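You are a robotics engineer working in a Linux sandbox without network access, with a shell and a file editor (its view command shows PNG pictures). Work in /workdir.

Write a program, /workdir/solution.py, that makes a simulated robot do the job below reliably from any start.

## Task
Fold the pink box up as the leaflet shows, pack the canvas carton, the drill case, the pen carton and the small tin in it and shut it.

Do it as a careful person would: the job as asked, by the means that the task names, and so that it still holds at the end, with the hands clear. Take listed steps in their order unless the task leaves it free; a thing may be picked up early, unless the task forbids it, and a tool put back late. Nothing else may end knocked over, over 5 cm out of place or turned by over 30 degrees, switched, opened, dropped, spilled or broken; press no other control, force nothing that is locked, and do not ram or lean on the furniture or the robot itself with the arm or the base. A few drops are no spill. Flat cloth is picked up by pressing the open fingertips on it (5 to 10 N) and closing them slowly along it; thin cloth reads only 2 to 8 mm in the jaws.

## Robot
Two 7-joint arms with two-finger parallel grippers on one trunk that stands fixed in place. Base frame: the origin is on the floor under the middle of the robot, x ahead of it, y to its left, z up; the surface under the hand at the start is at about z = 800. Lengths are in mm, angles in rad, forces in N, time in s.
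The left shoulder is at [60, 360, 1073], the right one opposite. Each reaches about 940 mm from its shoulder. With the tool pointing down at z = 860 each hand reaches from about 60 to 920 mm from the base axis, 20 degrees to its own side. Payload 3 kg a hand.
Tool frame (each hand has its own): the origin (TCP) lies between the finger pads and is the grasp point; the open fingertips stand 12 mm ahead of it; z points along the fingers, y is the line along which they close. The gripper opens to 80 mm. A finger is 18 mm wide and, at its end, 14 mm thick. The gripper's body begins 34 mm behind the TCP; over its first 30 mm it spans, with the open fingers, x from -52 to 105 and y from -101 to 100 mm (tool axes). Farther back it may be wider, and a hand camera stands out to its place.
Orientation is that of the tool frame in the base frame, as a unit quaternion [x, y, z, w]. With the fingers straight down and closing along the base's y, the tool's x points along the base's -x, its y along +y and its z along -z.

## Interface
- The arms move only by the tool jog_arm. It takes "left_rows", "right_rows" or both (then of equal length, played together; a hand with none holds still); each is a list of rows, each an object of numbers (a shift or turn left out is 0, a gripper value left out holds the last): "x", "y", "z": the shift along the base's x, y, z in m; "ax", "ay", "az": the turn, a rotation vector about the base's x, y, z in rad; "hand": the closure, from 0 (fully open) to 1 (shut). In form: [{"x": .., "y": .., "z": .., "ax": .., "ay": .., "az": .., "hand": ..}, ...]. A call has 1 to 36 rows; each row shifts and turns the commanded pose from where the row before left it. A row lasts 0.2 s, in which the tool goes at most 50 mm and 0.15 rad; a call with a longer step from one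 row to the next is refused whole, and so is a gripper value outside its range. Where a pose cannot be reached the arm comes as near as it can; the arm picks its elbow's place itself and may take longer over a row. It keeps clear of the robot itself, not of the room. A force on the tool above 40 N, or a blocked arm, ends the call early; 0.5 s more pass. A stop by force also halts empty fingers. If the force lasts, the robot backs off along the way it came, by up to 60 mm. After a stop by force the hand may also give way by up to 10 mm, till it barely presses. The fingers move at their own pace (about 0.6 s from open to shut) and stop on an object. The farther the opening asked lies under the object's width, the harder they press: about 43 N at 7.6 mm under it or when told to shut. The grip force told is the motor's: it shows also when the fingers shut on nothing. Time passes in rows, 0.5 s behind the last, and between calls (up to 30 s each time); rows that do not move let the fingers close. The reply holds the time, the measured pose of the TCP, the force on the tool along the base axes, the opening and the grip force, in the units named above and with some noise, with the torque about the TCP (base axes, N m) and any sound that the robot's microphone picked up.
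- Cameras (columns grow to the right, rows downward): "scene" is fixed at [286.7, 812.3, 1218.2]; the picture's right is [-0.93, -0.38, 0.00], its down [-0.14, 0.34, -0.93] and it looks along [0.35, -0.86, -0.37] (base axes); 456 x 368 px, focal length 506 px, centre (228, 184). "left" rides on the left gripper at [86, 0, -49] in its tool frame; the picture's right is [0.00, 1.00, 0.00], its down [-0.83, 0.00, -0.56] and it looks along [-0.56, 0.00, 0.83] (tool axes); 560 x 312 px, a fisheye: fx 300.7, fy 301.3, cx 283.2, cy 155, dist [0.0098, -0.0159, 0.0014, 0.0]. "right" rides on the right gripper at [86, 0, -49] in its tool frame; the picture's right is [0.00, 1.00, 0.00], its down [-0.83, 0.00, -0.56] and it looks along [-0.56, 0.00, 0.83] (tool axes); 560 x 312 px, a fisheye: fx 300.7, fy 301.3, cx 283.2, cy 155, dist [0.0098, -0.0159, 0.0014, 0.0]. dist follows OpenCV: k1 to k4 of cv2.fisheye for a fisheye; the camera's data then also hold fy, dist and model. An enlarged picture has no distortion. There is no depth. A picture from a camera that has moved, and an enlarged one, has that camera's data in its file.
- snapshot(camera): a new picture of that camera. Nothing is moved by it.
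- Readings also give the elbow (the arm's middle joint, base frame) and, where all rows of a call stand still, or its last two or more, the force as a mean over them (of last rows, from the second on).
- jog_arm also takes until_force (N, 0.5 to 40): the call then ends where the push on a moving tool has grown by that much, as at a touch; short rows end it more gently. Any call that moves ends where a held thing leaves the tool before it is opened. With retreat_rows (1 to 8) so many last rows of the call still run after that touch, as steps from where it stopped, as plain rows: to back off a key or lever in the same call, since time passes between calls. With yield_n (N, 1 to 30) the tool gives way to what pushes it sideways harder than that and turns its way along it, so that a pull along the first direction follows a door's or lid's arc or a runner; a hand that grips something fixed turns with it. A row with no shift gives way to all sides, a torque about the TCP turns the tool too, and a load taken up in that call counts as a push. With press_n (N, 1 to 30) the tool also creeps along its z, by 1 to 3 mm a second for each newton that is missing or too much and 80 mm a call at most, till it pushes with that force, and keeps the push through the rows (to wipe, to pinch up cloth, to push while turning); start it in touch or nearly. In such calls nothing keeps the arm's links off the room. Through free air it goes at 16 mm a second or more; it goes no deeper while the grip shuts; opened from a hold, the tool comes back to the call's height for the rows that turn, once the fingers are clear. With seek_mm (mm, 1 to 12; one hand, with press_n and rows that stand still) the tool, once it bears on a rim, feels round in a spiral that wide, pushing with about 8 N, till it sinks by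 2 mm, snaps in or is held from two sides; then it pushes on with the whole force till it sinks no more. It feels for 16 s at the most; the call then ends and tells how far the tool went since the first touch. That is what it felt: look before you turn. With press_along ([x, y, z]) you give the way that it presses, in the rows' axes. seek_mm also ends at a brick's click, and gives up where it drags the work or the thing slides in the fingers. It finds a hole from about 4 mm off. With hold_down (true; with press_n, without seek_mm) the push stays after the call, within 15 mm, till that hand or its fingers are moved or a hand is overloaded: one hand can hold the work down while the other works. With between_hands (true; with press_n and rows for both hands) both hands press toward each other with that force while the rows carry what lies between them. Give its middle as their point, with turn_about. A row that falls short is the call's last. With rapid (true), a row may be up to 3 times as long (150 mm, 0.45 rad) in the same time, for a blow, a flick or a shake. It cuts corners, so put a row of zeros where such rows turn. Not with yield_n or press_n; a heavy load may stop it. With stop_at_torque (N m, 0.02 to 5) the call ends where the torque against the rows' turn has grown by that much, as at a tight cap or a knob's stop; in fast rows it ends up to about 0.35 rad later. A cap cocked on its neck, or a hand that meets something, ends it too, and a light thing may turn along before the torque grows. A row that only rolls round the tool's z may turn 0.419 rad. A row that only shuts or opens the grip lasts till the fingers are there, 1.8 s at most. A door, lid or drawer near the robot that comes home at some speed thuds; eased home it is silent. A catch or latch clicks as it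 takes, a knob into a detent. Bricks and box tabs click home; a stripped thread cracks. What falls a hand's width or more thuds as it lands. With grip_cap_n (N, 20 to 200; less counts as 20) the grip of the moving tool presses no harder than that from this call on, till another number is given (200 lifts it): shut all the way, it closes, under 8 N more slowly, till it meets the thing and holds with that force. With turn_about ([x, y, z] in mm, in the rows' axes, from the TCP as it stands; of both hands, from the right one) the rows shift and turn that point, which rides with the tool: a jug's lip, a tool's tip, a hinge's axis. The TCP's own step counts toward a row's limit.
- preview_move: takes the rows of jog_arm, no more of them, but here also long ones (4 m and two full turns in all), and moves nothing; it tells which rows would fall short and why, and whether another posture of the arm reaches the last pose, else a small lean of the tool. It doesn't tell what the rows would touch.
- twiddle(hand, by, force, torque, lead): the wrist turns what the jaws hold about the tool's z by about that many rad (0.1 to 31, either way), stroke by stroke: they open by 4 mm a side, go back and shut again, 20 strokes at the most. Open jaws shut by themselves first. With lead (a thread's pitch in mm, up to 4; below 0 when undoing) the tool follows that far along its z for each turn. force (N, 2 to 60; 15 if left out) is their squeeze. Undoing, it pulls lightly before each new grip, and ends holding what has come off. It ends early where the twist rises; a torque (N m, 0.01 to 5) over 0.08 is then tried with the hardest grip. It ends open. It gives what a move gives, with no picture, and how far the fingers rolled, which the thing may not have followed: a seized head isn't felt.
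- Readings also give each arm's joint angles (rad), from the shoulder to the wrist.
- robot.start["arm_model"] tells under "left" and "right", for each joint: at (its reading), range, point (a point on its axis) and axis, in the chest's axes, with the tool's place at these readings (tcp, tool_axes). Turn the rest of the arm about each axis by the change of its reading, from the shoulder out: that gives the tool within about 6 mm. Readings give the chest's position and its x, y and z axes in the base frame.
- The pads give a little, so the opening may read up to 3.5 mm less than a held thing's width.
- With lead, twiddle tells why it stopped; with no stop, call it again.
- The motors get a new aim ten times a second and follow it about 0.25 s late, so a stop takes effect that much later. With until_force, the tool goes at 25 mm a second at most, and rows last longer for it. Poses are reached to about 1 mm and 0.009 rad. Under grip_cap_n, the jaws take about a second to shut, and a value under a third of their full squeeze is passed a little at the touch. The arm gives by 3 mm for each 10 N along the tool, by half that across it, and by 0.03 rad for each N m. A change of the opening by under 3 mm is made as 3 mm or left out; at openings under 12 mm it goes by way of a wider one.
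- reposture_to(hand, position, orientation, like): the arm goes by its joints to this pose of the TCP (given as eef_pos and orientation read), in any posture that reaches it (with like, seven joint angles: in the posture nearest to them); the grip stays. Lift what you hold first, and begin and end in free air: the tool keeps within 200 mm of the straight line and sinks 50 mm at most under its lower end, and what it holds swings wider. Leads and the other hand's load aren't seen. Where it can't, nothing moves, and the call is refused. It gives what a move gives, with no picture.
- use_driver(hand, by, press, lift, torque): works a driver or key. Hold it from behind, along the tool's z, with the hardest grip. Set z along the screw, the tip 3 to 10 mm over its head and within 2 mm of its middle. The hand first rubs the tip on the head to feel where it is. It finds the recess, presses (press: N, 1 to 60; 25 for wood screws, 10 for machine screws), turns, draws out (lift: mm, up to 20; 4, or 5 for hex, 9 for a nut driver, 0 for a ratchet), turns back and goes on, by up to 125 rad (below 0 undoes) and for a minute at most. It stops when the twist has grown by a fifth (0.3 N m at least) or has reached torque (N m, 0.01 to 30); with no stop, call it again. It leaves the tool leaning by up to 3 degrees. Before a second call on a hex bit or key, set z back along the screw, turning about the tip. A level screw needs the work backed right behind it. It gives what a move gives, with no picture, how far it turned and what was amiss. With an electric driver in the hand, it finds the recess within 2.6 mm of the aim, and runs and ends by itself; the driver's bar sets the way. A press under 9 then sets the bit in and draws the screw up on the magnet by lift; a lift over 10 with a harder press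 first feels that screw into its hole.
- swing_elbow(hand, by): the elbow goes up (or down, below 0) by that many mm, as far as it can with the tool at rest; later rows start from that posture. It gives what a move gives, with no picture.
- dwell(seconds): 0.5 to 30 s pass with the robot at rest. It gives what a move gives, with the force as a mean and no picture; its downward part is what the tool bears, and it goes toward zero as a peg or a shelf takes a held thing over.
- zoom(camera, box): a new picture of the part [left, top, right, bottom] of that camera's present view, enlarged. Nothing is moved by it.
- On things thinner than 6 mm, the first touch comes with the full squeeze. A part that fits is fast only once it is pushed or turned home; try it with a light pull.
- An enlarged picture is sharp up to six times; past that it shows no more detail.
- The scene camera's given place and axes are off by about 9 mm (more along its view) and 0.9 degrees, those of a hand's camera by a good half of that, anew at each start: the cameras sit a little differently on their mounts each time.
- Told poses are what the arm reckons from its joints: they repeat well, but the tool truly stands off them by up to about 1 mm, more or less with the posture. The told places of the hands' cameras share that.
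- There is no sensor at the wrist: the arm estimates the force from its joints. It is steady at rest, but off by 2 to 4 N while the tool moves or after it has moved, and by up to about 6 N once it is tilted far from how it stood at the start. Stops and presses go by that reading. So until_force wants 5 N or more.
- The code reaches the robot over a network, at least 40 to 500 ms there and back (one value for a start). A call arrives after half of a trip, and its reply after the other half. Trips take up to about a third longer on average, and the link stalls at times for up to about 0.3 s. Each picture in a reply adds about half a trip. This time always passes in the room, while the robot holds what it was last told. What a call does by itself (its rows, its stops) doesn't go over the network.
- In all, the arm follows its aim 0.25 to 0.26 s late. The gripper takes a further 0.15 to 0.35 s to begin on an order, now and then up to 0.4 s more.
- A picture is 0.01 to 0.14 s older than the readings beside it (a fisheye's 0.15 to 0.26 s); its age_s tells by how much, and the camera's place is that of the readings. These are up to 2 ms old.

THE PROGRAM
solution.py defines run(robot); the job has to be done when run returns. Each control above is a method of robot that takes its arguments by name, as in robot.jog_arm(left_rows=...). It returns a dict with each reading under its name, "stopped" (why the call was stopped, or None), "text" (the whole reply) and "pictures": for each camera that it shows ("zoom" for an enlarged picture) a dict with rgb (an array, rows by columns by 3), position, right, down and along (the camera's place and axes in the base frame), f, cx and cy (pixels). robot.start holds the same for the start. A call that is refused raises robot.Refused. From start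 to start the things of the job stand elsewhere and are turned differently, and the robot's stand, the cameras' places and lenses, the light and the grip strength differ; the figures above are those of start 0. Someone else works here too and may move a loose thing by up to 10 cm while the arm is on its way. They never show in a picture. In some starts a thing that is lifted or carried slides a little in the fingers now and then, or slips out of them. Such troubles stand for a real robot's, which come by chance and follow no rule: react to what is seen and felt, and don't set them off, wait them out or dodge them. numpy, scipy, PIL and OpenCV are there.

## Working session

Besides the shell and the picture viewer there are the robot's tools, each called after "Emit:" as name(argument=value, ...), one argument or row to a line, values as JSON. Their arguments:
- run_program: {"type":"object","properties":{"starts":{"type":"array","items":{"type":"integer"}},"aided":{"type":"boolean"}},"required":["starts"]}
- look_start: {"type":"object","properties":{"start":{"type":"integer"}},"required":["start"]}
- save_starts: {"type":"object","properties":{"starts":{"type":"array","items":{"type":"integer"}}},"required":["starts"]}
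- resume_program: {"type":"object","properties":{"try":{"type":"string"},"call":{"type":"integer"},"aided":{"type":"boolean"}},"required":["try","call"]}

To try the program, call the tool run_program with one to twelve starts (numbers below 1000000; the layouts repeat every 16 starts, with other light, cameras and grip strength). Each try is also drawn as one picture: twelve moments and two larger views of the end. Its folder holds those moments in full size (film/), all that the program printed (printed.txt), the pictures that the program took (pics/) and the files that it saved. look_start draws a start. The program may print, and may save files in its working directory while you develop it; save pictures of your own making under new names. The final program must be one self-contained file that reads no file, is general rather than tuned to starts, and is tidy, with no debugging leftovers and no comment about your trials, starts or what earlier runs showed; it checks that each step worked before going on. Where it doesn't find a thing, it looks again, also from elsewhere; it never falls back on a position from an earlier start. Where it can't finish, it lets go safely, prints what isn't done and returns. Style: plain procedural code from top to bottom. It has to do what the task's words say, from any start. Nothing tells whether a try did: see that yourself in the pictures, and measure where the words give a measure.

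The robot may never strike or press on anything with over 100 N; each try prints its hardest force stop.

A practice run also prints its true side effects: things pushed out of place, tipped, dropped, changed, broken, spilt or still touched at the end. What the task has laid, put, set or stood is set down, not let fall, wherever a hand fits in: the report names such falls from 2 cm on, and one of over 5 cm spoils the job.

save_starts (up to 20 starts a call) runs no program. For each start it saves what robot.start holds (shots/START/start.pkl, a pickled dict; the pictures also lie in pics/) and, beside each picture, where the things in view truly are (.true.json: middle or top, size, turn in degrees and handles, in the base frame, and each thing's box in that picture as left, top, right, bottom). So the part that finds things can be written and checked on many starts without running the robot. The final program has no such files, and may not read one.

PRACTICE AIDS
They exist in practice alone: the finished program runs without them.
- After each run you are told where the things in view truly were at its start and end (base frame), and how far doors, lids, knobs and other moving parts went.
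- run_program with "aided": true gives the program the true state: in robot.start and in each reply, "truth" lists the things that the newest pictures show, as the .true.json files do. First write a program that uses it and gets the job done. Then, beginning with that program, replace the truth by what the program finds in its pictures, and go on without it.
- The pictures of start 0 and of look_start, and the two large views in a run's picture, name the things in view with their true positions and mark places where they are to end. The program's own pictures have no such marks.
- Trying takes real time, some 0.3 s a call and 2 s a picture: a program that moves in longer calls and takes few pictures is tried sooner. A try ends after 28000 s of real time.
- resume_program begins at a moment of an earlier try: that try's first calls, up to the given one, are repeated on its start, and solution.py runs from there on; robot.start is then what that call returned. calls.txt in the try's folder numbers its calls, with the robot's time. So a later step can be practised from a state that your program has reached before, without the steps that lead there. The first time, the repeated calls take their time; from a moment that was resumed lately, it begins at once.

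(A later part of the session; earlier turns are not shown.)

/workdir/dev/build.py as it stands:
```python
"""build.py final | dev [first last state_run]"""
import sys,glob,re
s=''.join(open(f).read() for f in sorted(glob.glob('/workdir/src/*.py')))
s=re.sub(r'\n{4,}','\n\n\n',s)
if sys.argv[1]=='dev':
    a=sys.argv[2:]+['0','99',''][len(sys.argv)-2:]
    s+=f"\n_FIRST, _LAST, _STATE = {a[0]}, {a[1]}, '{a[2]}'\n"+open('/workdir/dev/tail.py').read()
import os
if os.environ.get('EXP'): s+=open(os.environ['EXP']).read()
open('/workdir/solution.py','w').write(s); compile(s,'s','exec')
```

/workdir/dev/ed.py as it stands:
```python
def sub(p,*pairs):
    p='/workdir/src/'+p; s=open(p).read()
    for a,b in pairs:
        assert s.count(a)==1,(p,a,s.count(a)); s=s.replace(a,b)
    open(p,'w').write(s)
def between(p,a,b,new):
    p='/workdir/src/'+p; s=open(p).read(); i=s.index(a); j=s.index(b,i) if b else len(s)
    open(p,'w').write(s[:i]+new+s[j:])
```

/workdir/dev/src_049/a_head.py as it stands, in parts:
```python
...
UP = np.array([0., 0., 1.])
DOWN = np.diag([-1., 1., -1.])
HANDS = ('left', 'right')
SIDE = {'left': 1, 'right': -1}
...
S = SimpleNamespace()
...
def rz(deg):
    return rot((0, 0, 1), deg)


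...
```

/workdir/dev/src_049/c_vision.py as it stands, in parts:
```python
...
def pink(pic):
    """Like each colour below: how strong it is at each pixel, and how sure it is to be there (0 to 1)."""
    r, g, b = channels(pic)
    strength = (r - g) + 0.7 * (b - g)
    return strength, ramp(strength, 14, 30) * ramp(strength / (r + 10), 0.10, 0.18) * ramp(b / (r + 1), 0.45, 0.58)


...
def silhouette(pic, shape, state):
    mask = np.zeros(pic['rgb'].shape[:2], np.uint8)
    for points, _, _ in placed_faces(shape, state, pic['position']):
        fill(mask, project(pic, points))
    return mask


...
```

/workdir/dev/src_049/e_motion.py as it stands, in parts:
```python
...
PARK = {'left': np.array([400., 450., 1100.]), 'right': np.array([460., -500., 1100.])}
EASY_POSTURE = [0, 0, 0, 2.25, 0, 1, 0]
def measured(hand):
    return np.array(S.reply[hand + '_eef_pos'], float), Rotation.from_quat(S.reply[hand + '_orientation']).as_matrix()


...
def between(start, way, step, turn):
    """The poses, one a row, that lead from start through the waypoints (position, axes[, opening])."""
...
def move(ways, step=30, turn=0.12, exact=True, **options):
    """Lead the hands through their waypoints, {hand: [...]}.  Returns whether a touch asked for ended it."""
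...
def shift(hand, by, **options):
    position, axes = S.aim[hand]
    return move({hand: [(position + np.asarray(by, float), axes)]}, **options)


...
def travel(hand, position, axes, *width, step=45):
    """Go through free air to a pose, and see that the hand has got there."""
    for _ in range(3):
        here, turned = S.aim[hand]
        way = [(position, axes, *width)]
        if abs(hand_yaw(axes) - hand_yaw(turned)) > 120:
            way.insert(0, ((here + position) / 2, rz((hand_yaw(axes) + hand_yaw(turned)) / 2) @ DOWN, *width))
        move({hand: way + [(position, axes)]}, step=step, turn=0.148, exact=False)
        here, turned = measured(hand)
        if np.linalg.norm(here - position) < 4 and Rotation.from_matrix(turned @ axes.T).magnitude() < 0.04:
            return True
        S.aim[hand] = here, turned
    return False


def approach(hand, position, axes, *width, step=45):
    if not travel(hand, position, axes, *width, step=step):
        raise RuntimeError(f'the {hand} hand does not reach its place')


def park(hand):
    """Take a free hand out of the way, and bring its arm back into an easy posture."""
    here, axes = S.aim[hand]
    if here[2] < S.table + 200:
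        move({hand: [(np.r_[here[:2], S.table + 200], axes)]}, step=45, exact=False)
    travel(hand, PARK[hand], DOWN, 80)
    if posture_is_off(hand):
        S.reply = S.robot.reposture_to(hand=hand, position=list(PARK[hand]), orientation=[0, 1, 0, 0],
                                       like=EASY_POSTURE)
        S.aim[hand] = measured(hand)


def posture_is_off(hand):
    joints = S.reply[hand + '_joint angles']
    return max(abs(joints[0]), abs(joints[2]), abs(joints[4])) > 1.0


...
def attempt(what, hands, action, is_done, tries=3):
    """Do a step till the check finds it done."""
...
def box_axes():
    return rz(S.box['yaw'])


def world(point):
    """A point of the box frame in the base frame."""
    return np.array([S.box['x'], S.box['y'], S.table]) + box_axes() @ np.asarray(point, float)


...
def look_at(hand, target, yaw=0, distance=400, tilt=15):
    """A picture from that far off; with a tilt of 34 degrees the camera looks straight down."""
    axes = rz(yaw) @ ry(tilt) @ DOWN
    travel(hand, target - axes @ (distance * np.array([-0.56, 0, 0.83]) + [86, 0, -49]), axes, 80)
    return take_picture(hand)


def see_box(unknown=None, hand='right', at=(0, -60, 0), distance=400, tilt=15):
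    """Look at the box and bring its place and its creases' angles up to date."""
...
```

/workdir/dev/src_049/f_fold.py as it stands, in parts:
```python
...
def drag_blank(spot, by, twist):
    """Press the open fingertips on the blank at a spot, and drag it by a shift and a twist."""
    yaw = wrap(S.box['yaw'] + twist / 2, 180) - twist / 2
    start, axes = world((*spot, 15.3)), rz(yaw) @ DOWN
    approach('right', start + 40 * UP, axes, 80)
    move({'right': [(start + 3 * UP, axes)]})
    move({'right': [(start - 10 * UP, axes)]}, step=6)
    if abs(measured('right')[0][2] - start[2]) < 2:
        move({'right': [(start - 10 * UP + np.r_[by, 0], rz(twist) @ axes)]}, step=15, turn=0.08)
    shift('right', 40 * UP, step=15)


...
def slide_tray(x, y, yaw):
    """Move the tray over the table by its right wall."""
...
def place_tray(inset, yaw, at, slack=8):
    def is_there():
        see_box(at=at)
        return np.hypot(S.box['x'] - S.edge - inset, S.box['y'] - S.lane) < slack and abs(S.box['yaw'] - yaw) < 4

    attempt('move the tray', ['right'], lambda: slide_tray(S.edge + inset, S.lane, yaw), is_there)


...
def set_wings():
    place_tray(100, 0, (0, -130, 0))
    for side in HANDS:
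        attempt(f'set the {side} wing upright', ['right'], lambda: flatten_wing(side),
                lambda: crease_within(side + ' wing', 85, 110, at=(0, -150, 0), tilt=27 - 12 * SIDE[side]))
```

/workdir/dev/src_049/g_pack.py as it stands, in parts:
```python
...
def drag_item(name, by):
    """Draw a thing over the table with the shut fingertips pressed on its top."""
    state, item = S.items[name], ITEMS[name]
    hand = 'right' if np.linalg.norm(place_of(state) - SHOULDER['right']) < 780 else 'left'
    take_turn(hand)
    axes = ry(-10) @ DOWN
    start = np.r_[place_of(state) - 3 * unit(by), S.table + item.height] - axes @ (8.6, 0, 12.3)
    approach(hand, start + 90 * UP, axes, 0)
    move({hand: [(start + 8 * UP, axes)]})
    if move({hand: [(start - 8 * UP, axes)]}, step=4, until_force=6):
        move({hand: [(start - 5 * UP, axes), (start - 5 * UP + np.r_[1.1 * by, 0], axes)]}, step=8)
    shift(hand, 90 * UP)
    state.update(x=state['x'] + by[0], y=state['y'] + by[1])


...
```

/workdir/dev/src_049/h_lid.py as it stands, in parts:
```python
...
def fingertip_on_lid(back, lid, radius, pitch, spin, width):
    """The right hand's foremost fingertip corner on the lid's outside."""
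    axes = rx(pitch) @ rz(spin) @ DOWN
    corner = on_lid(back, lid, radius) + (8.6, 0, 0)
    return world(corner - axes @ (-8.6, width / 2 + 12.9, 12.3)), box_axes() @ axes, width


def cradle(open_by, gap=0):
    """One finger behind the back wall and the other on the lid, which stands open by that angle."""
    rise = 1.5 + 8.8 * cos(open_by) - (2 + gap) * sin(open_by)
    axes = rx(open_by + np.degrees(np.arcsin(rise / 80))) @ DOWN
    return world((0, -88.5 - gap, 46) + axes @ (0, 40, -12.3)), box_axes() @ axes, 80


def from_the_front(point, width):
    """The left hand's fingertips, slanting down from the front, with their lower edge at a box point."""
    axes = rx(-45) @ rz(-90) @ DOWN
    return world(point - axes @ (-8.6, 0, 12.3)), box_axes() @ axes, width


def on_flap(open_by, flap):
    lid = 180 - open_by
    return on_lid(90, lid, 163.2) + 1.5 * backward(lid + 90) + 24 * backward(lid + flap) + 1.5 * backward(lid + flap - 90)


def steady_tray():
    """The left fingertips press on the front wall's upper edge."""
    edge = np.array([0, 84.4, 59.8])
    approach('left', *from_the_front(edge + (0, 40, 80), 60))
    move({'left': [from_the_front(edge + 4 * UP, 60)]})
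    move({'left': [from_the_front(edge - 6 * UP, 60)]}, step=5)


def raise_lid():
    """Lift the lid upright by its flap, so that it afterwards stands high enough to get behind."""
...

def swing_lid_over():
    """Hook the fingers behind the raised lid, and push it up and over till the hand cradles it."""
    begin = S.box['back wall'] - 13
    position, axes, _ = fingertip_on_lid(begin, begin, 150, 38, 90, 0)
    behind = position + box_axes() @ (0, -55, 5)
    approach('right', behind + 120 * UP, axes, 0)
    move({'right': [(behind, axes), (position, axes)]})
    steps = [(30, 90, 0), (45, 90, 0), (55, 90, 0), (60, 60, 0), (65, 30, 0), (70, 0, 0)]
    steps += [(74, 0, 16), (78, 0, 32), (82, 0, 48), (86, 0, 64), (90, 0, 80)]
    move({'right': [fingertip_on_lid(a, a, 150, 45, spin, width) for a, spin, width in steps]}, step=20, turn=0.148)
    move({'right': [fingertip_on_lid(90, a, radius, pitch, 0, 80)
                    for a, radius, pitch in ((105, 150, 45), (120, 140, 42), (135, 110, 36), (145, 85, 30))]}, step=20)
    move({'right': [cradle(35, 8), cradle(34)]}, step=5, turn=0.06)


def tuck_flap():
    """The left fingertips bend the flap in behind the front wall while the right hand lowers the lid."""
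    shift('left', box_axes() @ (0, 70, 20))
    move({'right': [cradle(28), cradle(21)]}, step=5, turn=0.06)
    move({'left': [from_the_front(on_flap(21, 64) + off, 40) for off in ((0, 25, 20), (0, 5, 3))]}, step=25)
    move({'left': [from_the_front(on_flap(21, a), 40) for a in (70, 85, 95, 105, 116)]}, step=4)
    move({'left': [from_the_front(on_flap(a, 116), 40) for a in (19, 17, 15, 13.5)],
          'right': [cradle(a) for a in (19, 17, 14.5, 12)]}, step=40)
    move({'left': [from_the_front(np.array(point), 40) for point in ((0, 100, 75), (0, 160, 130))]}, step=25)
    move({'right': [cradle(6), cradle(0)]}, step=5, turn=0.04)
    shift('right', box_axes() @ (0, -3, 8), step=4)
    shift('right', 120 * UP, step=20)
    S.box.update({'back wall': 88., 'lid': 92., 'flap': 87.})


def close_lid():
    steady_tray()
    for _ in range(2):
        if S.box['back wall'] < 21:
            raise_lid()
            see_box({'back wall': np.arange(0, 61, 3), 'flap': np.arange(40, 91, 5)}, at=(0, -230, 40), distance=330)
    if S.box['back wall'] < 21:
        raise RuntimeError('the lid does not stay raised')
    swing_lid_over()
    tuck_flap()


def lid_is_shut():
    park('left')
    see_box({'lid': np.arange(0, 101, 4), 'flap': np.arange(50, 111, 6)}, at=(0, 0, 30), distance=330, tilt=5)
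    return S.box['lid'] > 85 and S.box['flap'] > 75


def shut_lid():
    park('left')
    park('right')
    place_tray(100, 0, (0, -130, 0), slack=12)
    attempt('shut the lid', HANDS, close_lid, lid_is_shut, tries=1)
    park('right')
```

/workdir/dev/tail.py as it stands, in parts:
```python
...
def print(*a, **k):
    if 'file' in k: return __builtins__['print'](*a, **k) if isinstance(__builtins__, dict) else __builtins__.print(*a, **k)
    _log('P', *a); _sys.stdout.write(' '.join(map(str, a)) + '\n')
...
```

```bash
cd /workdir && python - <<'E'
import sys; sys.path.insert(0,'dev')
from ed import *
sub('e_motion.py',
("""        here, turned = measured(hand)
        if np.linalg.norm(here - position) < 4 and Rotation.from_matrix(turned @ axes.T).magnitude() < 0.04:
            return True
        S.aim[hand] = here, turned
    return False
""","""        here, turned = measured(hand)
        off, askew = np.linalg.norm(here - position), Rotation.from_matrix(turned @ axes.T).magnitude()
        if off > 1.5 or askew > 0.015:
            S.aim[hand] = here, turned
        if off < 4 and askew < 0.04:
            return True
    return False
"""),
("""    if posture_is_off(hand):
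        S.reply = S.robot.reposture_to(hand=hand, position=list(PARK[hand]), orientation=[0, 1, 0, 0],
                                       like=EASY_POSTURE)
        S.aim[hand] = measured(hand)


def posture_is_off(hand):
    joints = S.reply[hand + '_joint angles']
    return max(abs(joints[0]), abs(joints[2]), abs(joints[4])) > 1.0
""","""    if abs(S.reply[hand + '_joint angles'][2]) > 0.3:
        try:
            S.reply = S.robot.reposture_to(hand=hand, position=list(PARK[hand]), orientation=[0, 1, 0, 0],
                                           like=EASY_POSTURE)
        except S.robot.Refused as trouble:
            print(f'The {hand} arm keeps its posture: {trouble}')
        S.aim[hand] = measured(hand)
"""))
sub('f_fold.py',
("""    move({'right': [(start - 10 * UP, axes)]}, step=6)
    if abs(measured('right')[0][2] - start[2]) < 2:
        move({'right': [(start - 10 * UP + np.r_[by, 0], rz(twist) @ axes)]}, step=15, turn=0.08)
""","""    pressed = start - (10 if twist else 7.5) * UP
    move({'right': [(pressed, axes)]}, step=6)
    if abs(measured('right')[0][2] - start[2]) < 2:
        move({'right': [(pressed + np.r_[by, 0], rz(twist) @ axes)]}, step=7, turn=0.08)
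"""))
between('h_lid.py','def swing_lid_over','def tuck_flap','''def swing_lid_over():
    """Get the fingers behind the raised lid, and push it up and over till the hand cradles it."""
    back, lid = S.box['back wall'], S.box['back wall'] + S.box['lid']
    rising = [(a, a, 150, 45, spin, 0) for a, spin in ((30, 90), (45, 90), (55, 90), (60, 60), (65, 30))]
    rising += [(a, a, 150, 45, 0, 4 * (a - 70)) for a in range(70, 91, 4)]
    falling = [(90, a, radius, pitch, 0, 80)
               for a, radius, pitch in ((105, 150, 45), (120, 140, 42), (135, 110, 36), (145, 85, 30))]
    way = [step for step in rising + falling if step[1] > min(lid - 3, 140)]
    _, _, radius, pitch, spin, width = way[0]
    position, axes, _ = fingertip_on_lid(max(back - 13, 13), max(lid - 13, 13), radius, min(pitch, 38), spin, width)
    behind = position + box_axes() @ (0, -55, 5)
    approach('right', behind + 120 * UP, axes, width)
    move({'right': [(behind, axes), (position, axes)]})
    move({'right': [fingertip_on_lid(*step) for step in way]}, step=20, turn=0.148)
    move({'right': [cradle(35, 8), cradle(34)]}, step=5, turn=0.06)


''')
between('h_lid.py','def tuck_flap',None,'''def tuck_flap():
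    """The left fingertips bend the flap in behind the front wall while the right hand lowers the lid."""
    shift('left', box_axes() @ (0, 70, 20))
    move({'right': [cradle(28), cradle(21)]}, step=5, turn=0.06)
    touch = on_flap(21, min(S.box['flap'], 64))
    move({'left': [from_the_front(touch + off, 40) for off in ((0, 25, 20), (0, 5, 3))]}, step=25)
    move({'left': [from_the_front(on_flap(21, a), 40) for a in (70, 85, 95, 105, 116)]}, step=4)
    tips = [on_flap(a, 116) for a in (19, 17, 15, 13.5)] + [np.array((0, y, 69.)) for y in (70.5, 73, 76)]
    move({'left': [from_the_front(tip, 40) for tip in tips],
          'right': [cradle(a) for a in (19, 17, 14.5, 12, 10.5, 9, 7.5)]}, step=40)
    move({'left': [from_the_front(np.array(point), 40) for point in ((0, 100, 75), (0, 160, 130))]}, step=25)
    move({'right': [cradle(4), cradle(0)]}, step=5, turn=0.04)
    shift('right', box_axes() @ (0, -3, 8), step=4)
    shift('right', 120 * UP, step=20)


def see_lid():
    """Look at the box from behind, and find how its back wall and its lid stand."""
    view = dict(at=(0, -190, 40), distance=420, tilt=10)
    pic = look_at('right', world(view['at']), 0, view['distance'], view['tilt'])
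    votes = (2 * pink(pic)[1] - 1) * pic['clear']
    guesses = [{**S.box, 'back wall': float(back), 'lid': float(lid), 'flap': 88. if back + lid > 160 else 60.}
               for back in range(0, 91, 5) for lid in range(0, min(back + 21, 96), 5)]
    S.box = max(guesses, key=lambda guess: np.sum(votes * silhouette(pic, box_faces, guess)))
    see_box({name: S.box[name] + np.arange(-span, span + 1, 3)
             for name, span in (('back wall', 6), ('lid', 6), ('flap', 18))}, **view)


def close_lid():
    steady_tray()
    for _ in range(2):
        if S.box['back wall'] < 21:
            raise_lid()
            see_box({'back wall': np.arange(0, 61, 3), 'flap': np.arange(40, 91, 5)}, at=(0, -230, 40), distance=330)
    if S.box['back wall'] < 21:
        raise RuntimeError('the lid does not stay raised')
    swing_lid_over()
    tuck_flap()


def lid_is_shut():
    park('left')
    see_lid()
    return S.box['back wall'] > 82 and S.box['back wall'] + S.box['lid'] > 175


def shut_lid():
    park('left')
    park('right')
    place_tray(100, 0, (0, -130, 0), slack=12)
    attempt('shut the lid', HANDS, close_lid, lid_is_shut)
    park('right')
''')
sub('f_fold.py',
("""    attempt('move the tray', ['right'], lambda: slide_tray(S.edge + inset, S.lane, yaw), is_there)
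""","""    if not is_there():
        attempt('move the tray', ['right'], lambda: slide_tray(S.edge + inset, S.lane, yaw), is_there)
"""),
("at=(0, -150, 0), tilt=27 - 12 * SIDE[side]))","at=(0, -150, 0), distance=360,\n                                      tilt=24 - 10 * SIDE[side]))"))
sub('g_pack.py',("approach(hand, start + 90 * UP, axes, 0)","approach(hand, start + 90 * UP, axes, 4)"))
E
python dev/build.py dev 10 10 050_start5
```

```text
(no output)
```

Emit:
resume_program(
  try="050_start5",
  call=395,
  aided=true,
)

```text
start 5: the program ran to its end; ended at 727 s after 38 calls; force stops 3, the hardest at 40 N; side effects: none; picture: runs/052_start5/film.png
truly, at the start (base frame, mm): pink box middle [632.0, -310.0, 801.0], turned 151.0 degrees; canvas carton middle [592.0, 259.0, 810.0], turned -65.0 degrees; pink box inside top [631.0, -311.0, 803.0], turned 151.0 degrees; drill case middle [601.0, 8.0, 810.0], turned -174.0 degrees; pen carton middle [510.0, -56.0, 809.0], turned -81.0 degrees; small tin middle [564.0, 127.0, 809.0], turned -22.0 degrees; pink box right side middle [528.0, -253.0, 801.0], turned to 0.0 degrees (shut 90.0, open 0.0); leaflet middle [794.0, 145.0, 933.0], turned -89.0 degrees; pink box right front ear middle [582.0, -155.0, 801.0], turned to -0.0 degrees (shut 90.0, open 0.0); pink box front wall middle [686.0, -211.0, 801.0], turned to -0.0 degrees (shut 90.0, open 0.0); pink box wall top middle [701.0, -184.0, 801.0], turned to -0.0 degrees (shut 90.0, open 0.0); pink box inner wall middle [715.0, -159.0, 801.0], turned to -0.0 degrees (shut 90.0, open 0.0); pink box right back ear middle [474.0, -352.0, 801.0], turned to 0.0 degrees (shut 90.0, open 0.0); pink box back wall middle [577.0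, -409.0, 801.0], turned to -0.0 degrees (shut 90.0, open 0.0); pink box left side middle [735.0, -367.0, 801.0], turned to -0.0 degrees (shut 90.0, open 0.0); pink box left front ear middle [789.0, -268.0, 801.0], turned to -0.0 degrees (shut 90.0, open 0.0)
truly, at the end (base frame, mm): pink box middle [586.0, -281.0, 801.0], turned 180.0 degrees; canvas carton middle [576.0, -292.0, 813.0], turned 91.0 degrees; pink box inside top [586.0, -283.0, 803.0], turned 180.0 degrees; drill case middle [640.0, -265.0, 813.0], turned -90.0 degrees; pen carton middle [522.0, -290.0, 812.0], turned -90.0 degrees; small tin middle [645.0, -337.0, 812.0], turned 42.0 degrees; pink box right back ear middle [524.0, -365.0, 828.0], turned to 89.5 degrees (shut 90.0, open 0.0); pink box back wall middle [586.0, -369.0, 828.0], turned to 87.7 degrees (shut 90.0, open 0.0); pink box right lid wing middle [500.0, -285.0, 834.0], turned to 91.8 degrees (shut 90.0, open 0.0); pink box lid middle [586.0, -289.0, 855.0], turned to 92.0 degrees (shut 90.0, open 0.0); pink box right side middle [495.0, -281.0, 828.0], turned to 90.2 degrees (shut 90.0, open 0.0); pink box left back ear middle [648.0, -365.0, 828.0], turned to 89.6 degrees (shut 90.0, open 0.0); pink box left lid wing middle [673.0, -285.0, 834.0], turned to 90.7 degrees (shut 90.0, open 0.0); pink box wall top middle [586.0, -198.0, 855.0], turned to 89.3 degrees (shut 90.0, open 0.0); pink box left side middle [678.0, -282.0, 828.0], turned to 89.2 degrees (shut 90.0, open 0.0); pink box right front ear middle [524.0, -198.0, 828.0], turned to 89.6 degrees (shut 90.0, open 0.0)
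truly, parts that move: pink box right side turns from 90 (shut) to 0 (open) degrees: 0 at the start, 0 to 128.4 on the way, 90.2 at the end; pink box right front ear turns from 90 (shut) to 0 (open) degrees: -0 at the start, -0 to 171.5 on the way, 89.6 at the end; pink box front wall turns from 90 (shut) to 0 (open) degrees: -0 at the start, -0.5 to 90.5 on the way, 89.5 at the end; pink box wall top turns from 90 (shut) to 0 (open) degrees: -0 at the start, -0.5 to 97.1 on the way, 89.3 at the end; pink box inner wall turns from 90 (shut) to 0 (open) degrees: -0 at the start, -0.4 to 109.4 on the way, 89.9 at the end; pink box right back ear turns from 90 (shut) to 0 (open) degrees: 0 at the start, 0 to 171.4 on the way, 89.5 at the end; pink box back wall turns from 90 (shut) to 0 (open) degrees: -0 at the start, -1.9 to 90.5 on the way, 87.7 at the end; pink box left side turns from 90 (shut) to 0 (open) degrees: -0 at the start, -0 to 128.6 on the way, 89.2 at the end
The box is folded, packed and shut.
```

```bash
cd /workdir && cat runs/052_start5/log.txt | cut -c1-200 | tail -32; python dev/ov.py 052_start5 $(grep '^@' runs/052_start5/log.txt | tail -1 | cut -d' ' -f2)
```

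```text
# 403 steady_tray<close_lid  l [  0.1 100.4  67.1] F [ 0.6  1.3 -1.7] w 59.5 J [0.52 0.77 0.30 1.63 1.05 0.44 -1.80]
# 404 steady_tray<close_lid  l [-0.5 99.6 61.4] F [-0.9  2.2  7.6] w 59.8 J [0.51 0.78 0.30 1.63 1.06 0.43 -1.81]
# 405 travel<approach  r [  -1.  -352.3   94.1] F [ 0.1 -1.1  0.4] w 43.9 J [-0.54 0.50 -0.05 1.82 0.46 1.15 -0.85]
# 406 raise_lid<close_lid  r [  -0.4 -319.2   32.2] F [-1.7 -0.5  0.5] w 43.9 J [-0.51 0.57 -0.02 1.90 0.51 1.00 -0.88]
# 407 raise_lid<close_lid  r [   0.7 -318.5   32.6] F [-1.8  0.4  2.7] w 3.1 J [-0.51 0.57 -0.02 1.89 0.51 1.00 -0.88]
# 408 raise_lid<close_lid  r [  0.9 -71.2 244. ] F [ 1.4 -2.  -0.9] w 2.7 J [0.13 0.07 0.11 2.11 -0.76 1.29 0.60]
# 409 raise_lid<close_lid  r [   0.7 -246.6  174.7] F [-0.4 -0.6  0.8] w 2.7 J [-0.15 0.11 -0.12 2.22 -0.28 0.77 -0.07]
# 410 raise_lid<close_lid  r [   0.6 -245.1  174.7] F [-0.7  0.8  0.4] w 59.8 J [-0.15 0.11 -0.11 2.21 -0.28 0.78 -0.07]
# 411 raise_lid<close_lid  r [   0.4 -244.6  234. ] F [ 1.  -0.6 -0.9] w 59.8 J [-0.14 0.02 -0.11 2.16 -0.26 0.92 -0.10]
# 412 travel<look_at  r [ -36.2 -229.9  282.4] F [-1.9 -0.1  0.2] w 79.9 J [-0.16 0.04 -0.12 1.96 -0.06 1.40 -0.25]
@ 413 r box 585.1,-284.0,0.1 cov 0.92 err -0.9,-1.0,0.1 BW=25 flap=62(62)
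# 414 travel<approach  r [  21.6 -353.9  174.4] F [-1.1 -0.7  0.5] w 0.0 J [-0.56 0.53 -0.09 1.58 0.56 1.49 -2.39]
# 415 swing_lid_over<close_lid  r [  21.7 -298.9   49.4] F [-2.4 -1.2 -1.4] w 0.0 J [-0.52 0.63 -0.03 1.76 0.61 1.21 -2.47]
# 416 swing_lid_over<close_lid  r [  1.1 -69.1  88.7] F [-3.7 -0.3  2.3] w 79.6 J [-0.15 0.28 0.04 2.23 0.72 0.85 -0.65]
# 417 swing_lid_over<close_lid  r [  1.2 -65.7  80.3] F [-2.5 -3.1  0. ] w 79.6 J [-0.21 0.33 0.06 2.19 0.85 0.96 -0.79]
# 418 tuck_flap<close_lid  l [ -1.  173.1  76.4] F [ 2.   0.8 -1.6] w 59.5 J [0.38 0.64 0.34 1.82 1.12 0.46 -1.94]
# 419 tuck_flap<close_lid  r [  1.1 -58.8  75.4] F [-0.9 -1.8  3.1] w 79.6 J [-0.11 0.29 0.04 2.24 0.70 0.78 -0.62]
# 420 tuck_flap<close_lid  l [ -0.5 104.8 104.4] F [ 1.7  2.2 -1.2] w 39.4 J [0.50 0.70 0.31 1.67 0.99 0.46 -1.72]
# 421 tuck_flap<close_lid  l [-0.3 81.5 91.6] F [ 0.3  4.3 -1.4] w 39.4 J [0.54 0.76 0.30 1.59 0.96 0.44 -1.68]
# 422 tuck_flap<close_lid  l [-0.7 91.2 71.5] F [-0.9  3.  -1.1] w 39.4 J [0.53 0.78 0.30 1.61 1.02 0.43 -1.75] r [  1.1 -52.8  68.3] F [-0.6 -3.2  1.7] w 79.6 J [0.01 0.28 -0.01 2.29 0.46 0.63 -0.37]
# 423 tuck_flap<close_lid  l [ -0.6 175.5 133.2] F [ 1.7  1.1 -2.6] w 39.4 J [0.38 0.53 0.32 1.86 1.05 0.52 -1.82]
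# 424 tuck_flap<close_lid  r [  1.6 -50.5  63.2] F [-0.3 -1.3  2. ] w 79.6 J [0.09 0.29 -0.06 2.30 0.29 0.57 -0.21]
# 425 tuck_flap<close_lid  r [  1.6 -54.   70.9] F [-1.4  1.1  0.7] w 79.6 J [0.09 0.27 -0.07 2.30 0.28 0.59 -0.20]
# 426 tuck_flap<close_lid  r [  1.  -53.6 190.2] F [-2.1 -1.8  1.4] w 79.6 J [0.10 0.04 -0.09 2.24 0.18 0.87 -0.11]
# 427 park<lid_is_shut  l [ -0.9 175.4 200.2] F [ 2.7  1.6 -2.1] w 39.4 J [0.39 0.41 0.30 1.86 0.96 0.60 -1.68]
# 428 travel<park  l [-184.9  733.9  299. ] F [-1.6 -2.3 -1.7] w 79.6 J [-0.31 -0.64 0.05 2.60 0.03 1.19 -0.29]
# 429 travel<look_at  r [ -93.9 -189.8  360.7] F [-0.4 -0.1 -0.6] w 79.6 J [-0.03 -0.25 -0.19 2.08 -0.08 1.48 -0.19]
# 431 travel<look_at  r [ -93.8 -189.7  360.7] F [-0.5 -0.1  0. ] w 79.6 J [-0.03 -0.25 -0.19 2.08 -0.08 1.49 -0.19]
@ 432 r box 584.9,-282.3,-0.0 cov 0.93 err -1.1,-1.3,-0.0 BW=89(88) lid=90(92) flap=88(88)
# 433 travel<park  r [-124.2 -217.6  299.6] F [-0.3  0.3 -0.7] w 79.6 J [-0.07 -0.41 -0.24 2.40 -0.10 1.14 -0.25]
P The box is folded, packed and shut.
== end call 433
```

View /workdir/runs/052_start5/film.png

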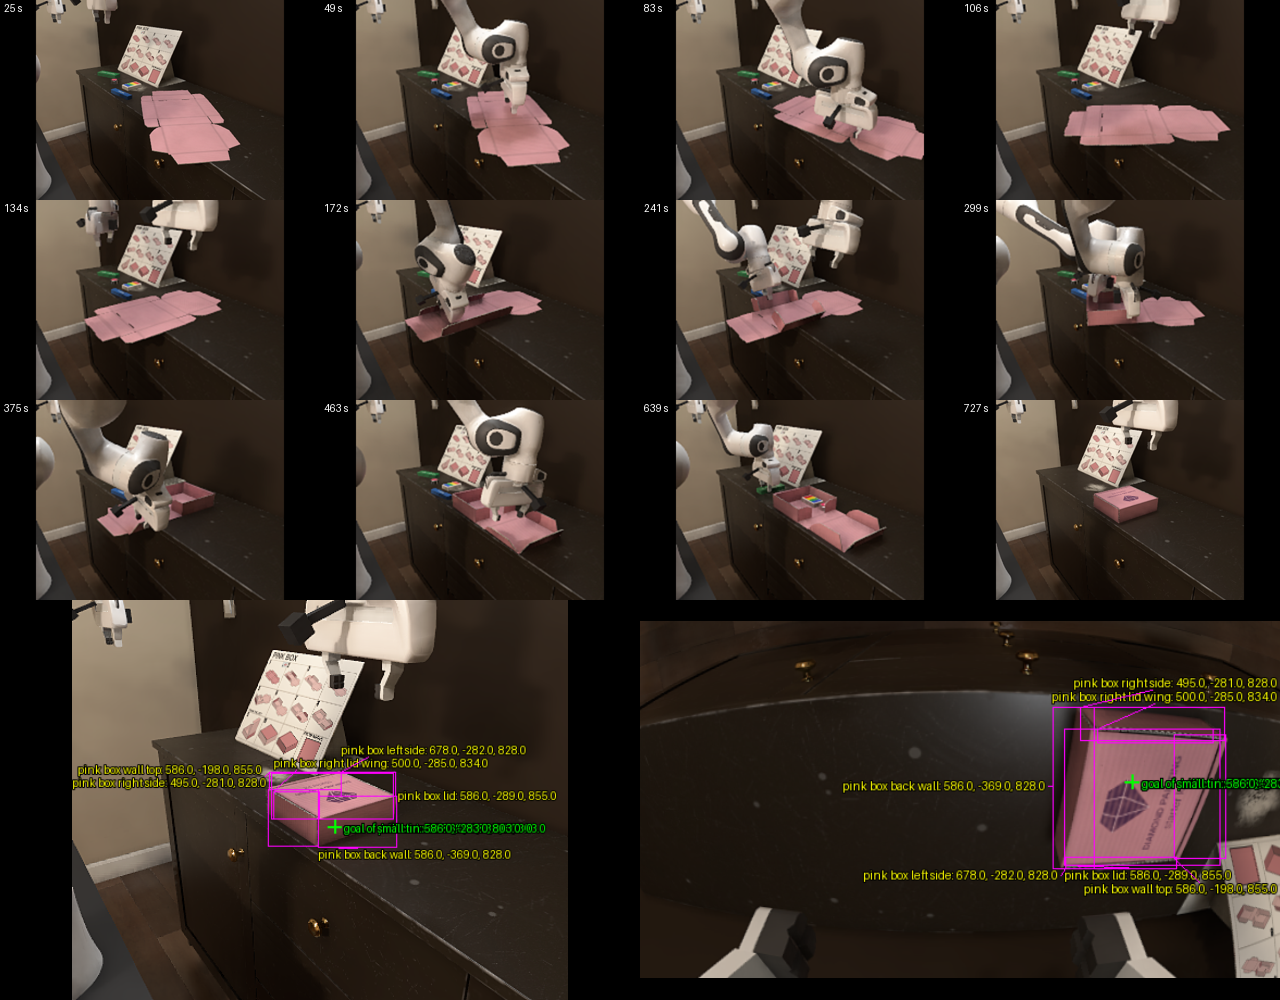

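```bash
cd /workdir && cat > dev/exp2.py <<'E'

_tuck = tuck_flap; _n=[0]
def tuck_flap():
    _n[0]+=1
    if _n[0]==1:
        shift('left', box_axes() @ (0, 90, 60))
        move({'right': [cradle(28), cradle(21), cradle(12), cradle(4)]}, step=5, turn=0.06)
        shift('right', box_axes() @ (0, -3, 8), step=4)
        shift('right', 120 * UP, step=20)
    else: _tuck()
E
EXP=dev/exp2.py python dev/build.py dev 10 10 050_start4
```

```text
(no output)
```

Emit:
resume_program(
  try="050_start4",
  call=387,
  aided=true,
)

```text
start 4: the program ran to its end; ended at 788 s after 70 calls; force stops 3, the hardest at 62 N; side effects: none; picture: runs/053_start4/film.png
truly, at the start (base frame, mm): pink box middle [702.0, -402.0, 801.0], turned -173.0 degrees; canvas carton middle [720.0, 170.0, 810.0], turned -93.0 degrees; pink box inside top [702.0, -403.0, 803.0], turned -173.0 degrees; drill case middle [734.0, 14.0, 810.0], turned -87.0 degrees; pen carton middle [642.0, 65.0, 809.0], turned -85.0 degrees; small tin middle [650.0, -81.0, 809.0], turned 101.0 degrees; pink box right front ear middle [571.0, -305.0, 801.0], turned to -0.0 degrees (shut 90.0, open 0.0); leaflet middle [894.0, 90.0, 933.0], turned -90.0 degrees; pink box right side middle [584.0, -416.0, 801.0], turned to -0.0 degrees (shut 90.0, open 0.0); pink box wall top middle [684.0, -260.0, 801.0], turned to -0.0 degrees (shut 90.0, open 0.0); pink box inner wall middle [680.0, -231.0, 801.0], turned to -0.0 degrees (shut 90.0, open 0.0); pink box front wall middle [688.0, -289.0, 801.0], turned to -0.0 degrees (shut 90.0, open 0.0); pink box right back ear middle [598.0, -528.0, 801.0], turned to 0.0 degrees (shut 90.0, open 0.0)
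truly, at the end (base frame, mm): pink box middle [687.0, -260.0, 801.0], turned -180.0 degrees; canvas carton middle [679.0, -267.0, 813.0], turned 90.0 degrees; pink box inside top [687.0, -262.0, 803.0], turned -180.0 degrees; drill case middle [741.0, -238.0, 813.0], turned -89.0 degrees; pen carton middle [621.0, -266.0, 812.0], turned -89.0 degrees; small tin middle [746.0, -312.0, 812.0], turned -110.0 degrees; pink box right lid wing middle [600.0, -359.0, 926.0], turned to 88.6 degrees (shut 90.0, open 0.0); pink box lid flap middle [688.0, -358.0, 1017.0], turned to 53.1 degrees (shut 90.0, open 0.0); pink box lid middle [688.0, -379.0, 923.0], turned to 42.9 degrees (shut 90.0, open 0.0); pink box right back ear middle [625.0, -345.0, 828.0], turned to 88.3 degrees (shut 90.0, open 0.0); pink box back wall middle [688.0, -364.0, 822.0], turned to 49.0 degrees (shut 90.0, open 0.0); pink box right side middle [595.0, -261.0, 828.0], turned to 89.2 degrees (shut 90.0, open 0.0); pink box left lid wing middle [775.0, -357.0, 926.0], turned to 88.9 degrees (shut 90.0, open 0.0); pink box left back ear middle [750.0, -343.0, 828.0], turned to 89.0 degrees (shut 90.0, open 0.0)
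truly, parts that move: pink box right front ear turns from 90 (shut) to 0 (open) degrees: -0 at the start, -0 to 170 on the way, 89.6 at the end; pink box right side turns from 90 (shut) to 0 (open) degrees: -0 at the start, -0 to 127.9 on the way, 89.2 at the end; pink box wall top turns from 90 (shut) to 0 (open) degrees: -0 at the start, -0.3 to 99 on the way, 88.8 at the end; pink box inner wall turns from 90 (shut) to 0 (open) degrees: -0 at the start, -0.2 to 110.2 on the way, 90.4 at the end; pink box front wall turns from 90 (shut) to 0 (open) degrees: -0 at the start, -0.5 to 90.5 on the way, 89.5 at the end; pink box right back ear turns from 90 (shut) to 0 (open) degrees: 0 at the start, 0 to 171.3 on the way, 88.3 at the end; pink box left side turns from 90 (shut) to 0 (open) degrees: 0 at the start, 0 to 128.4 on the way, 89.1 at the end; pink box back wall turns from 90 (shut) to 0 (open) degrees: -0 at the start, -1.7 to 90.5 on the way, 49 at the end
shut the lid: stopped in row 11 (right hand): the force on the tool passed its limit at 59 N (the readings are from after the stop); the commanded pose is now the measured one
shut the lid: stopped in row 10 (right hand): the force on the tool passed its limit at 62 N (the readings are from after the stop); the commanded pose is now the measured one
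Stopped: could not shut the lid.  Not done: shut the lid.
```

```bash
cd /workdir && cat runs/053_start4/log.txt | sed -E 's/ J \[[^]]*\]//g' | cut -c1-200 | sed -n '16,62p'
```

```text
# 402 raise_lid<close_lid  r [  -0.2 -245.4  173.7] F [ 1.7 -0.6 -1.9] w 60.3
# 403 raise_lid<close_lid  r [  -0.5 -244.9  233.7] F [ 2.  -0.6 -1.5] w 60.3
# 404 travel<look_at  r [ -37.5 -230.1  282.6] F [ 4.4 -1.2 -0.6] w 80.1
@ 405 r box 683.0,-271.4,-0.3 cov 0.92 err 2.0,-0.4,-0.3 BW=26 flap=61(61)
# 406 travel<approach  r [  21.3 -355.2  174.3] F [ 3.6  0.  -0.4] w 0.0
# 407 swing_lid_over<close_lid  r [  22.4 -300.8   49.7] F [ 1.9 -1.8  0.4] w 0.0
# 408 swing_lid_over<close_lid  r [  0.2 -70.1  88.2] F [3.8 0.  2.5] w 79.8
# 409 swing_lid_over<close_lid  r [  0.4 -66.8  80.7] F [ 2.3 -3.8 -0.1] w 79.8
# 410 tuck_flap<close_lid  l [  0.8 190.4 116.7] F [-0.7 -1.4 -1.9] w 60.0
# 411 tuck_flap<close_lid  r [  0.4 -52.6  66.3] F [ 2.8 -2.   4. ] w 79.8
# 412 tuck_flap<close_lid  r [  0.1 -55.7  73.8] F [ 4.4 -0.3 -1. ] w 79.8
# 413 tuck_flap<close_lid  r [ -0.2 -55.2 193. ] F [1.8 0.3 1. ] w 79.8
# 414 park<lid_is_shut  l [  1.  190.5 199.5] F [ 1.7 -2.8 -2. ] w 60.0
# 415 travel<park  l [-286.6  720.1  299.4] F [ 1.7 -1.3 -1.6] w 80.1
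# 416 travel<look_at  r [ -93.9 -191.4  359.6] F [ 3.8  0.3 -0.7] w 79.8
# 418 travel<look_at  r [ -95.1 -190.6  361.4] F [ 3.3 -0.3 -0.3] w 79.8
@ 419 r box 688.1,-267.1,0.2 cov 0.91 err 4.1,-4.1,0.2 BW=56(48) lid=35(42) flap=73(53) rwg=96(92)
# 420 travel<approach  l [  1.1 139.6 143.2] F [ 0.7 -2.3 -2. ] w 60.0
# 421 steady_tray<close_lid  l [  0.7 100.   67.3] F [ 1.7 -1.  -1.5] w 60.0
# 422 steady_tray<close_lid  l [  1.  100.5  62.9] F [-1.2  0.1  9.6] w 60.3
# 423 travel<approach  r [  -0.9 -261.7  286.7] F [ 3.3 -0.6 -0.2] w 79.8
# 424 swing_lid_over<close_lid  r [  -0.9 -207.1  161.4] F [ 1.5 -0.9  0.4] w 79.8
! 425 swing_lid_over<close_lid  r [  2.4 -67.7 154.2] F [ 1.4 -4.7  5.5] w 79.8 stopped in row 11 (right hand): the force on the tool passed its limit at 59 N (the readings are from after the stop); t
P shut the lid: stopped in row 11 (right hand): the force on the tool passed its limit at 59 N (the readings are from after the stop); the commanded pose is now the measured one
# 426 back_off<shut_lid  l [  2.6 102.1  61.8] F [0.1 0.  1.6] w 60.0
# 427 back_off<shut_lid  l [  2.2 130.1 158.9] F [ 0.7 -2.8 -2.3] w 60.0
# 428 back_off<shut_lid  r [  2.5 -68.  152.9] F [ 2.6 -1.9  4.4] w 80.1
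# 429 back_off<shut_lid  r [  1.8 -94.7 252.8] F [ 2.7 -0.2 -1.2] w 79.8
# 430 park<lid_is_shut  l [  2.4 129.7 199.8] F [-0.2 -2.2 -1.4] w 60.0
# 431 travel<park  l [-286.6  715.3  298.7] F [ 1.  -0.7 -0.3] w 80.1
# 432 travel<look_at  r [ -95.8 -190.   361.3] F [ 1.7 -0.1 -0.9] w 79.8
# 434 travel<look_at  r [ -95.6 -189.8  360.8] F [ 1.7 -0.2 -0.7] w 79.8
@ 435 r box 687.9,-261.5,0.5 cov 0.93 err 1.9,0.5,0.5 BW=51(49) lid=41(43) flap=64(53) rwg=96(90)
# 436 travel<approach  l [ -0.4 139.2 142.3] F [ 0.8 -1.3 -0.2] w 60.0
# 437 steady_tray<close_lid  l [ 0.1 99.4 66.4] F [ 0.1 -1.8 -0.4] w 60.0
# 438 steady_tray<close_lid  l [ 0.2 99.3 60.4] F [-0.5 -1.2  5.5] w 60.0
# 439 travel<approach  r [  -0.9 -262.7  282.5] F [2.2 0.5 0.8] w 79.8
# 440 swing_lid_over<close_lid  r [  -1.1 -207.8  158.1] F [ 2.4 -2.1  0.6] w 79.8
! 441 swing_lid_over<close_lid  r [  2.  -70.7 153.3] F [ 2.1 -3.2  5.5] w 79.8 stopped in row 10 (right hand): the force on the tool passed its limit at 62 N (the readings are from after the stop); t
P shut the lid: stopped in row 10 (right hand): the force on the tool passed its limit at 62 N (the readings are from after the stop); the commanded pose is now the measured one
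# 442 back_off<shut_lid  l [  1.7 101.3  59.9] F [-0.2 -1.   1.9] w 60.0
# 443 back_off<shut_lid  l [  1.2 129.3 156.9] F [ 0.5 -2.2 -2.5] w 60.0
# 444 back_off<shut_lid  r [  2.7 -69.4 155.5] F [ 3.6 -1.   5. ] w 80.1
# 445 back_off<shut_lid  r [  1.7 -97.  254.6] F [ 3.3 -0.3 -1.9] w 79.8
# 446 park<lid_is_shut  l [  1.6 128.9 198.4] F [ 1.3 -0.1 -1.6] w 60.0
# 447 travel<park  l [-280.9  713.5  298. ] F [-0.5  0.3 -1.9] w 80.1
# 448 travel<look_at  r [ -95.7 -190.5  360.8] F [ 1.7  0.9 -1.3] w 79.8
```

```bash
cd /workdir && python - <<'E'
import sys; sys.path.insert(0,'dev')
from ed import *
between('h_lid.py','def swing_lid_over','def tuck_flap','''def swing_lid_over():
    """Get the fingers behind the raised lid, and push it up and over till the hand cradles it.

    The wings pass over the back ears only if the back wall rises first.  So a lid that is
    still in line with the back wall is pushed near its end, and one that is bent near its crease.
    """
    back, bend = S.box['back wall'], S.box['lid']
    if bend < 15:
        way = [(a, a, 150, 45, spin, 0) for a, spin in ((30, 90), (45, 90), (55, 90), (60, 60), (65, 30))]
        way += [(a, a, 150, 45, 0, 4 * (a - 70)) for a in range(70, 91, 4)]
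        way += [(90, a, radius, pitch, 0, 80) for a, radius, pitch in ((105, 150, 45), (120, 140, 42), (135, 110, 36))]
        way = [step for step in way if step[1] > back + bend - 3]
    else:
        way = [(a, a + bend, 15, 40, 90, 0) for a in np.linspace(back, 90, 8)]
        way += [(90, 136 + 2 * i, radius, 38 - 2 * i, spin, width)
                for i, (radius, spin, width) in enumerate(((22, 45, 0), (30, 0, 0), (48, 0, 27), (67, 0, 54)))]
    _, _, radius, _, spin, width = way[0]
    position, axes, _ = fingertip_on_lid(back - 13, back + bend - 13, radius, 38, spin, width)
    behind = position + box_axes() @ (0, -55, 5)
    approach('right', behind + 120 * UP, axes, width)
    move({'right': [(behind, axes), (position, axes)]})
    move({'right': [fingertip_on_lid(*step) for step in way + [(90, 145, 85, 30, 0, 80)]]}, step=20, turn=0.148)
    move({'right': [cradle(35, 8), cradle(34)]}, step=5, turn=0.06)


''')
sub('h_lid.py',("""def close_lid():
    steady_tray()
""","""def close_lid():
    if S.box['lid'] > 15:
        see_box({name: S.box[name] + np.arange(-9, 10, 3) for name in ('back wall', 'lid', 'flap')},
                at=(0, 60, 0), distance=460, tilt=20)
        travel('right', world((-60, -230, 380)), DOWN, 80)
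    steady_tray()
"""))
E
EXP=dev/exp2.py python dev/build.py dev 10 10 050_start4
```

```text
(no output)
```

Emit:
resume_program(
  try="050_start4",
  call=387,
  aided=true,
)

```text
start 4: the program ran to its end; ended at 776 s after 59 calls; force stops 0; side effects: none; picture: runs/054_start4/film.png
truly, at the start (base frame, mm): pink box middle [702.0, -402.0, 801.0], turned -173.0 degrees; canvas carton middle [720.0, 170.0, 810.0], turned -93.0 degrees; pink box inside top [702.0, -403.0, 803.0], turned -173.0 degrees; drill case middle [734.0, 14.0, 810.0], turned -87.0 degrees; pen carton middle [642.0, 65.0, 809.0], turned -85.0 degrees; small tin middle [650.0, -81.0, 809.0], turned 101.0 degrees; pink box right front ear middle [571.0, -305.0, 801.0], turned to -0.0 degrees (shut 90.0, open 0.0); leaflet middle [894.0, 90.0, 933.0], turned -90.0 degrees; pink box right side middle [584.0, -416.0, 801.0], turned to -0.0 degrees (shut 90.0, open 0.0); pink box wall top middle [684.0, -260.0, 801.0], turned to -0.0 degrees (shut 90.0, open 0.0); pink box inner wall middle [680.0, -231.0, 801.0], turned to -0.0 degrees (shut 90.0, open 0.0); pink box front wall middle [688.0, -289.0, 801.0], turned to -0.0 degrees (shut 90.0, open 0.0); pink box right back ear middle [598.0, -528.0, 801.0], turned to 0.0 degrees (shut 90.0, open 0.0)
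truly, at the end (base frame, mm): pink box middle [682.0, -266.0, 801.0], turned 180.0 degrees; canvas carton middle [674.0, -272.0, 813.0], turned 90.0 degrees; drill case middle [737.0, -244.0, 813.0], turned -90.0 degrees; pen carton middle [616.0, -270.0, 812.0], turned -90.0 degrees; small tin middle [740.0, -318.0, 812.0], turned -111.0 degrees; pink box right back ear middle [619.0, -349.0, 828.0], turned to 89.5 degrees (shut 90.0, open 0.0); pink box right lid wing middle [595.0, -269.0, 835.0], turned to 91.5 degrees (shut 90.0, open 0.0); pink box back wall middle [681.0, -354.0, 828.0], turned to 87.9 degrees (shut 90.0, open 0.0); pink box right side middle [590.0, -266.0, 828.0], turned to 89.7 degrees (shut 90.0, open 0.0); pink box lid middle [682.0, -273.0, 855.0], turned to 91.6 degrees (shut 90.0, open 0.0); pink box left back ear middle [744.0, -350.0, 828.0], turned to 89.5 degrees (shut 90.0, open 0.0)
truly, parts that move: pink box right front ear turns from 90 (shut) to 0 (open) degrees: -0 at the start, -0 to 89.6 on the way, 89.6 at the end; pink box right side turns from 90 (shut) to 0 (open) degrees: -0 at the start, -0 to 89.7 on the way, 89.7 at the end; pink box wall top turns from 90 (shut) to 0 (open) degrees: -0 at the start, -0 to 89.2 on the way, 89 at the end; pink box inner wall turns from 90 (shut) to 0 (open) degrees: -0 at the start, -0 to 90.2 on the way, 90.2 at the end; pink box front wall turns from 90 (shut) to 0 (open) degrees: -0 at the start, -0 to 90.4 on the way, 89.5 at the end; pink box right back ear turns from 90 (shut) to 0 (open) degrees: 0 at the start, 0 to 90 on the way, 89.5 at the end; pink box left side turns from 90 (shut) to 0 (open) degrees: 89.1 at the start, 89.1 to 89.2 on the way, 89.2 at the end;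 pink box left back ear turns from 90 (shut) to 0 (open) degrees: 88.4 at the start, 88 to 90 on the way, 89.5 at the end
The box is folded, packed and shut.
```

```bash
cd /workdir && cat runs/054_start4/log.txt | sed -E 's/ J \[[^]]*\]//g' | cut -c1-200 | sed -n '31,70p'
```

```text
# 418 travel<look_at  r [ -95.2 -190.2  359.6] F [ 3.2 -1.7 -0.7] w 79.8
@ 419 r box 685.1,-267.9,-0.1 cov 0.89 err 3.1,-2.9,-0.1 BW=55(48) lid=37(43) flap=74(50) rwg=96(92)
# 420 travel<look_at  r [-47.9  59.  370.1] F [ 3.1 -0.7 -0.6] w 79.8
@ 421 r box 684.2,-269.0,-0.7 cov 0.87 err 2.2,-4.0,-0.7 BW=55 lid=38(43) flap=65(50) rwg=96(92)
# 422 travel<close_lid  r [ -61.4 -230.9  379.9] F [ 2.8 -0.2 -1.3] w 79.8
# 423 travel<approach  l [  0.2 138.8 141.2] F [ 1.1 -1.4 -1.5] w 60.0
# 424 steady_tray<close_lid  l [ 0.3 98.9 65.7] F [ 0.3 -1.3 -1. ] w 60.0
# 425 steady_tray<close_lid  l [ 0.8 99.  64. ] F [-3.7  0.5 12.3] w 60.0
# 426 travel<approach  r [  22.1 -198.4  180.3] F [ 1.3 -1.9  1.1] w 0.0
# 427 swing_lid_over<close_lid  r [  21.6 -145.4   55.6] F [ 2.1 -1.7 -0.1] w 0.0
# 428 swing_lid_over<close_lid  r [  0.3 -71.5  89. ] F [ 0.7 -1.4  0.7] w 79.8
# 429 swing_lid_over<close_lid  r [  0.8 -66.5  81.2] F [ 2.1 -2.3  1.9] w 80.1
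# 430 tuck_flap<tuck_flap  l [  0.5 169.   75.9] F [ 0.3 -2.4 -2.1] w 60.0
# 431 tuck_flap<tuck_flap  r [  0.6 -60.   75.3] F [ 2.4 -0.9  1.3] w 80.1
# 432 tuck_flap<tuck_flap  l [  0.6 103.4 102.5] F [ 1.1 -1.4 -0.2] w 39.9
# 433 tuck_flap<tuck_flap  l [ 1.4 80.7 91.2] F [ 0.8  1.9 -0.9] w 39.9
# 434 tuck_flap<tuck_flap  l [ 0.9 91.1 71.3] F [ 0.2  0.6 -0.2] w 39.9 r [  0.4 -54.   68.8] F [ 1.7 -3.8  2.5] w 80.1
# 435 tuck_flap<tuck_flap  l [  1.1 174.9 132.5] F [ 0.5 -1.3 -2.3] w 39.9
# 436 tuck_flap<tuck_flap  r [  0.4 -52.   63.4] F [ 2.1 -2.1  1.1] w 80.1
# 437 tuck_flap<tuck_flap  r [  0.6 -54.5  71. ] F [ 1.5 -0.9 -1.8] w 80.1
# 438 tuck_flap<tuck_flap  r [  0.2 -54.9 191. ] F [ 1.5  0.3 -0.1] w 80.1
# 439 park<lid_is_shut  l [  0.8 174.3 199.4] F [ 1.3 -2.7 -1.7] w 39.9
# 440 travel<park  l [-291.9  715.4  298.6] F [ 1.4 -0.9 -0.6] w 80.1
# 441 travel<look_at  r [ -94.7 -192.8  361. ] F [ 1.2  0.8 -2.3] w 80.1
# 443 travel<look_at  r [ -94.7 -190.4  360.7] F [ 0.4 -0.6 -2.4] w 80.1
@ 444 r box 683.0,-266.3,-0.8 cov 0.92 err 1.0,-0.3,-0.8 BW=90(88) lid=91(92) flap=88(88) rwg=96(92)
# 445 travel<park  r [-219.9 -236.4  299.1] F [ 2.1  0.4 -0.1] w 80.1
# 446 park<shut_lid  r [-219.2 -236.9  298.9] F [2.1 0.4 0.2] w 80.1
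P The box is folded, packed and shut.
== end call 446
```

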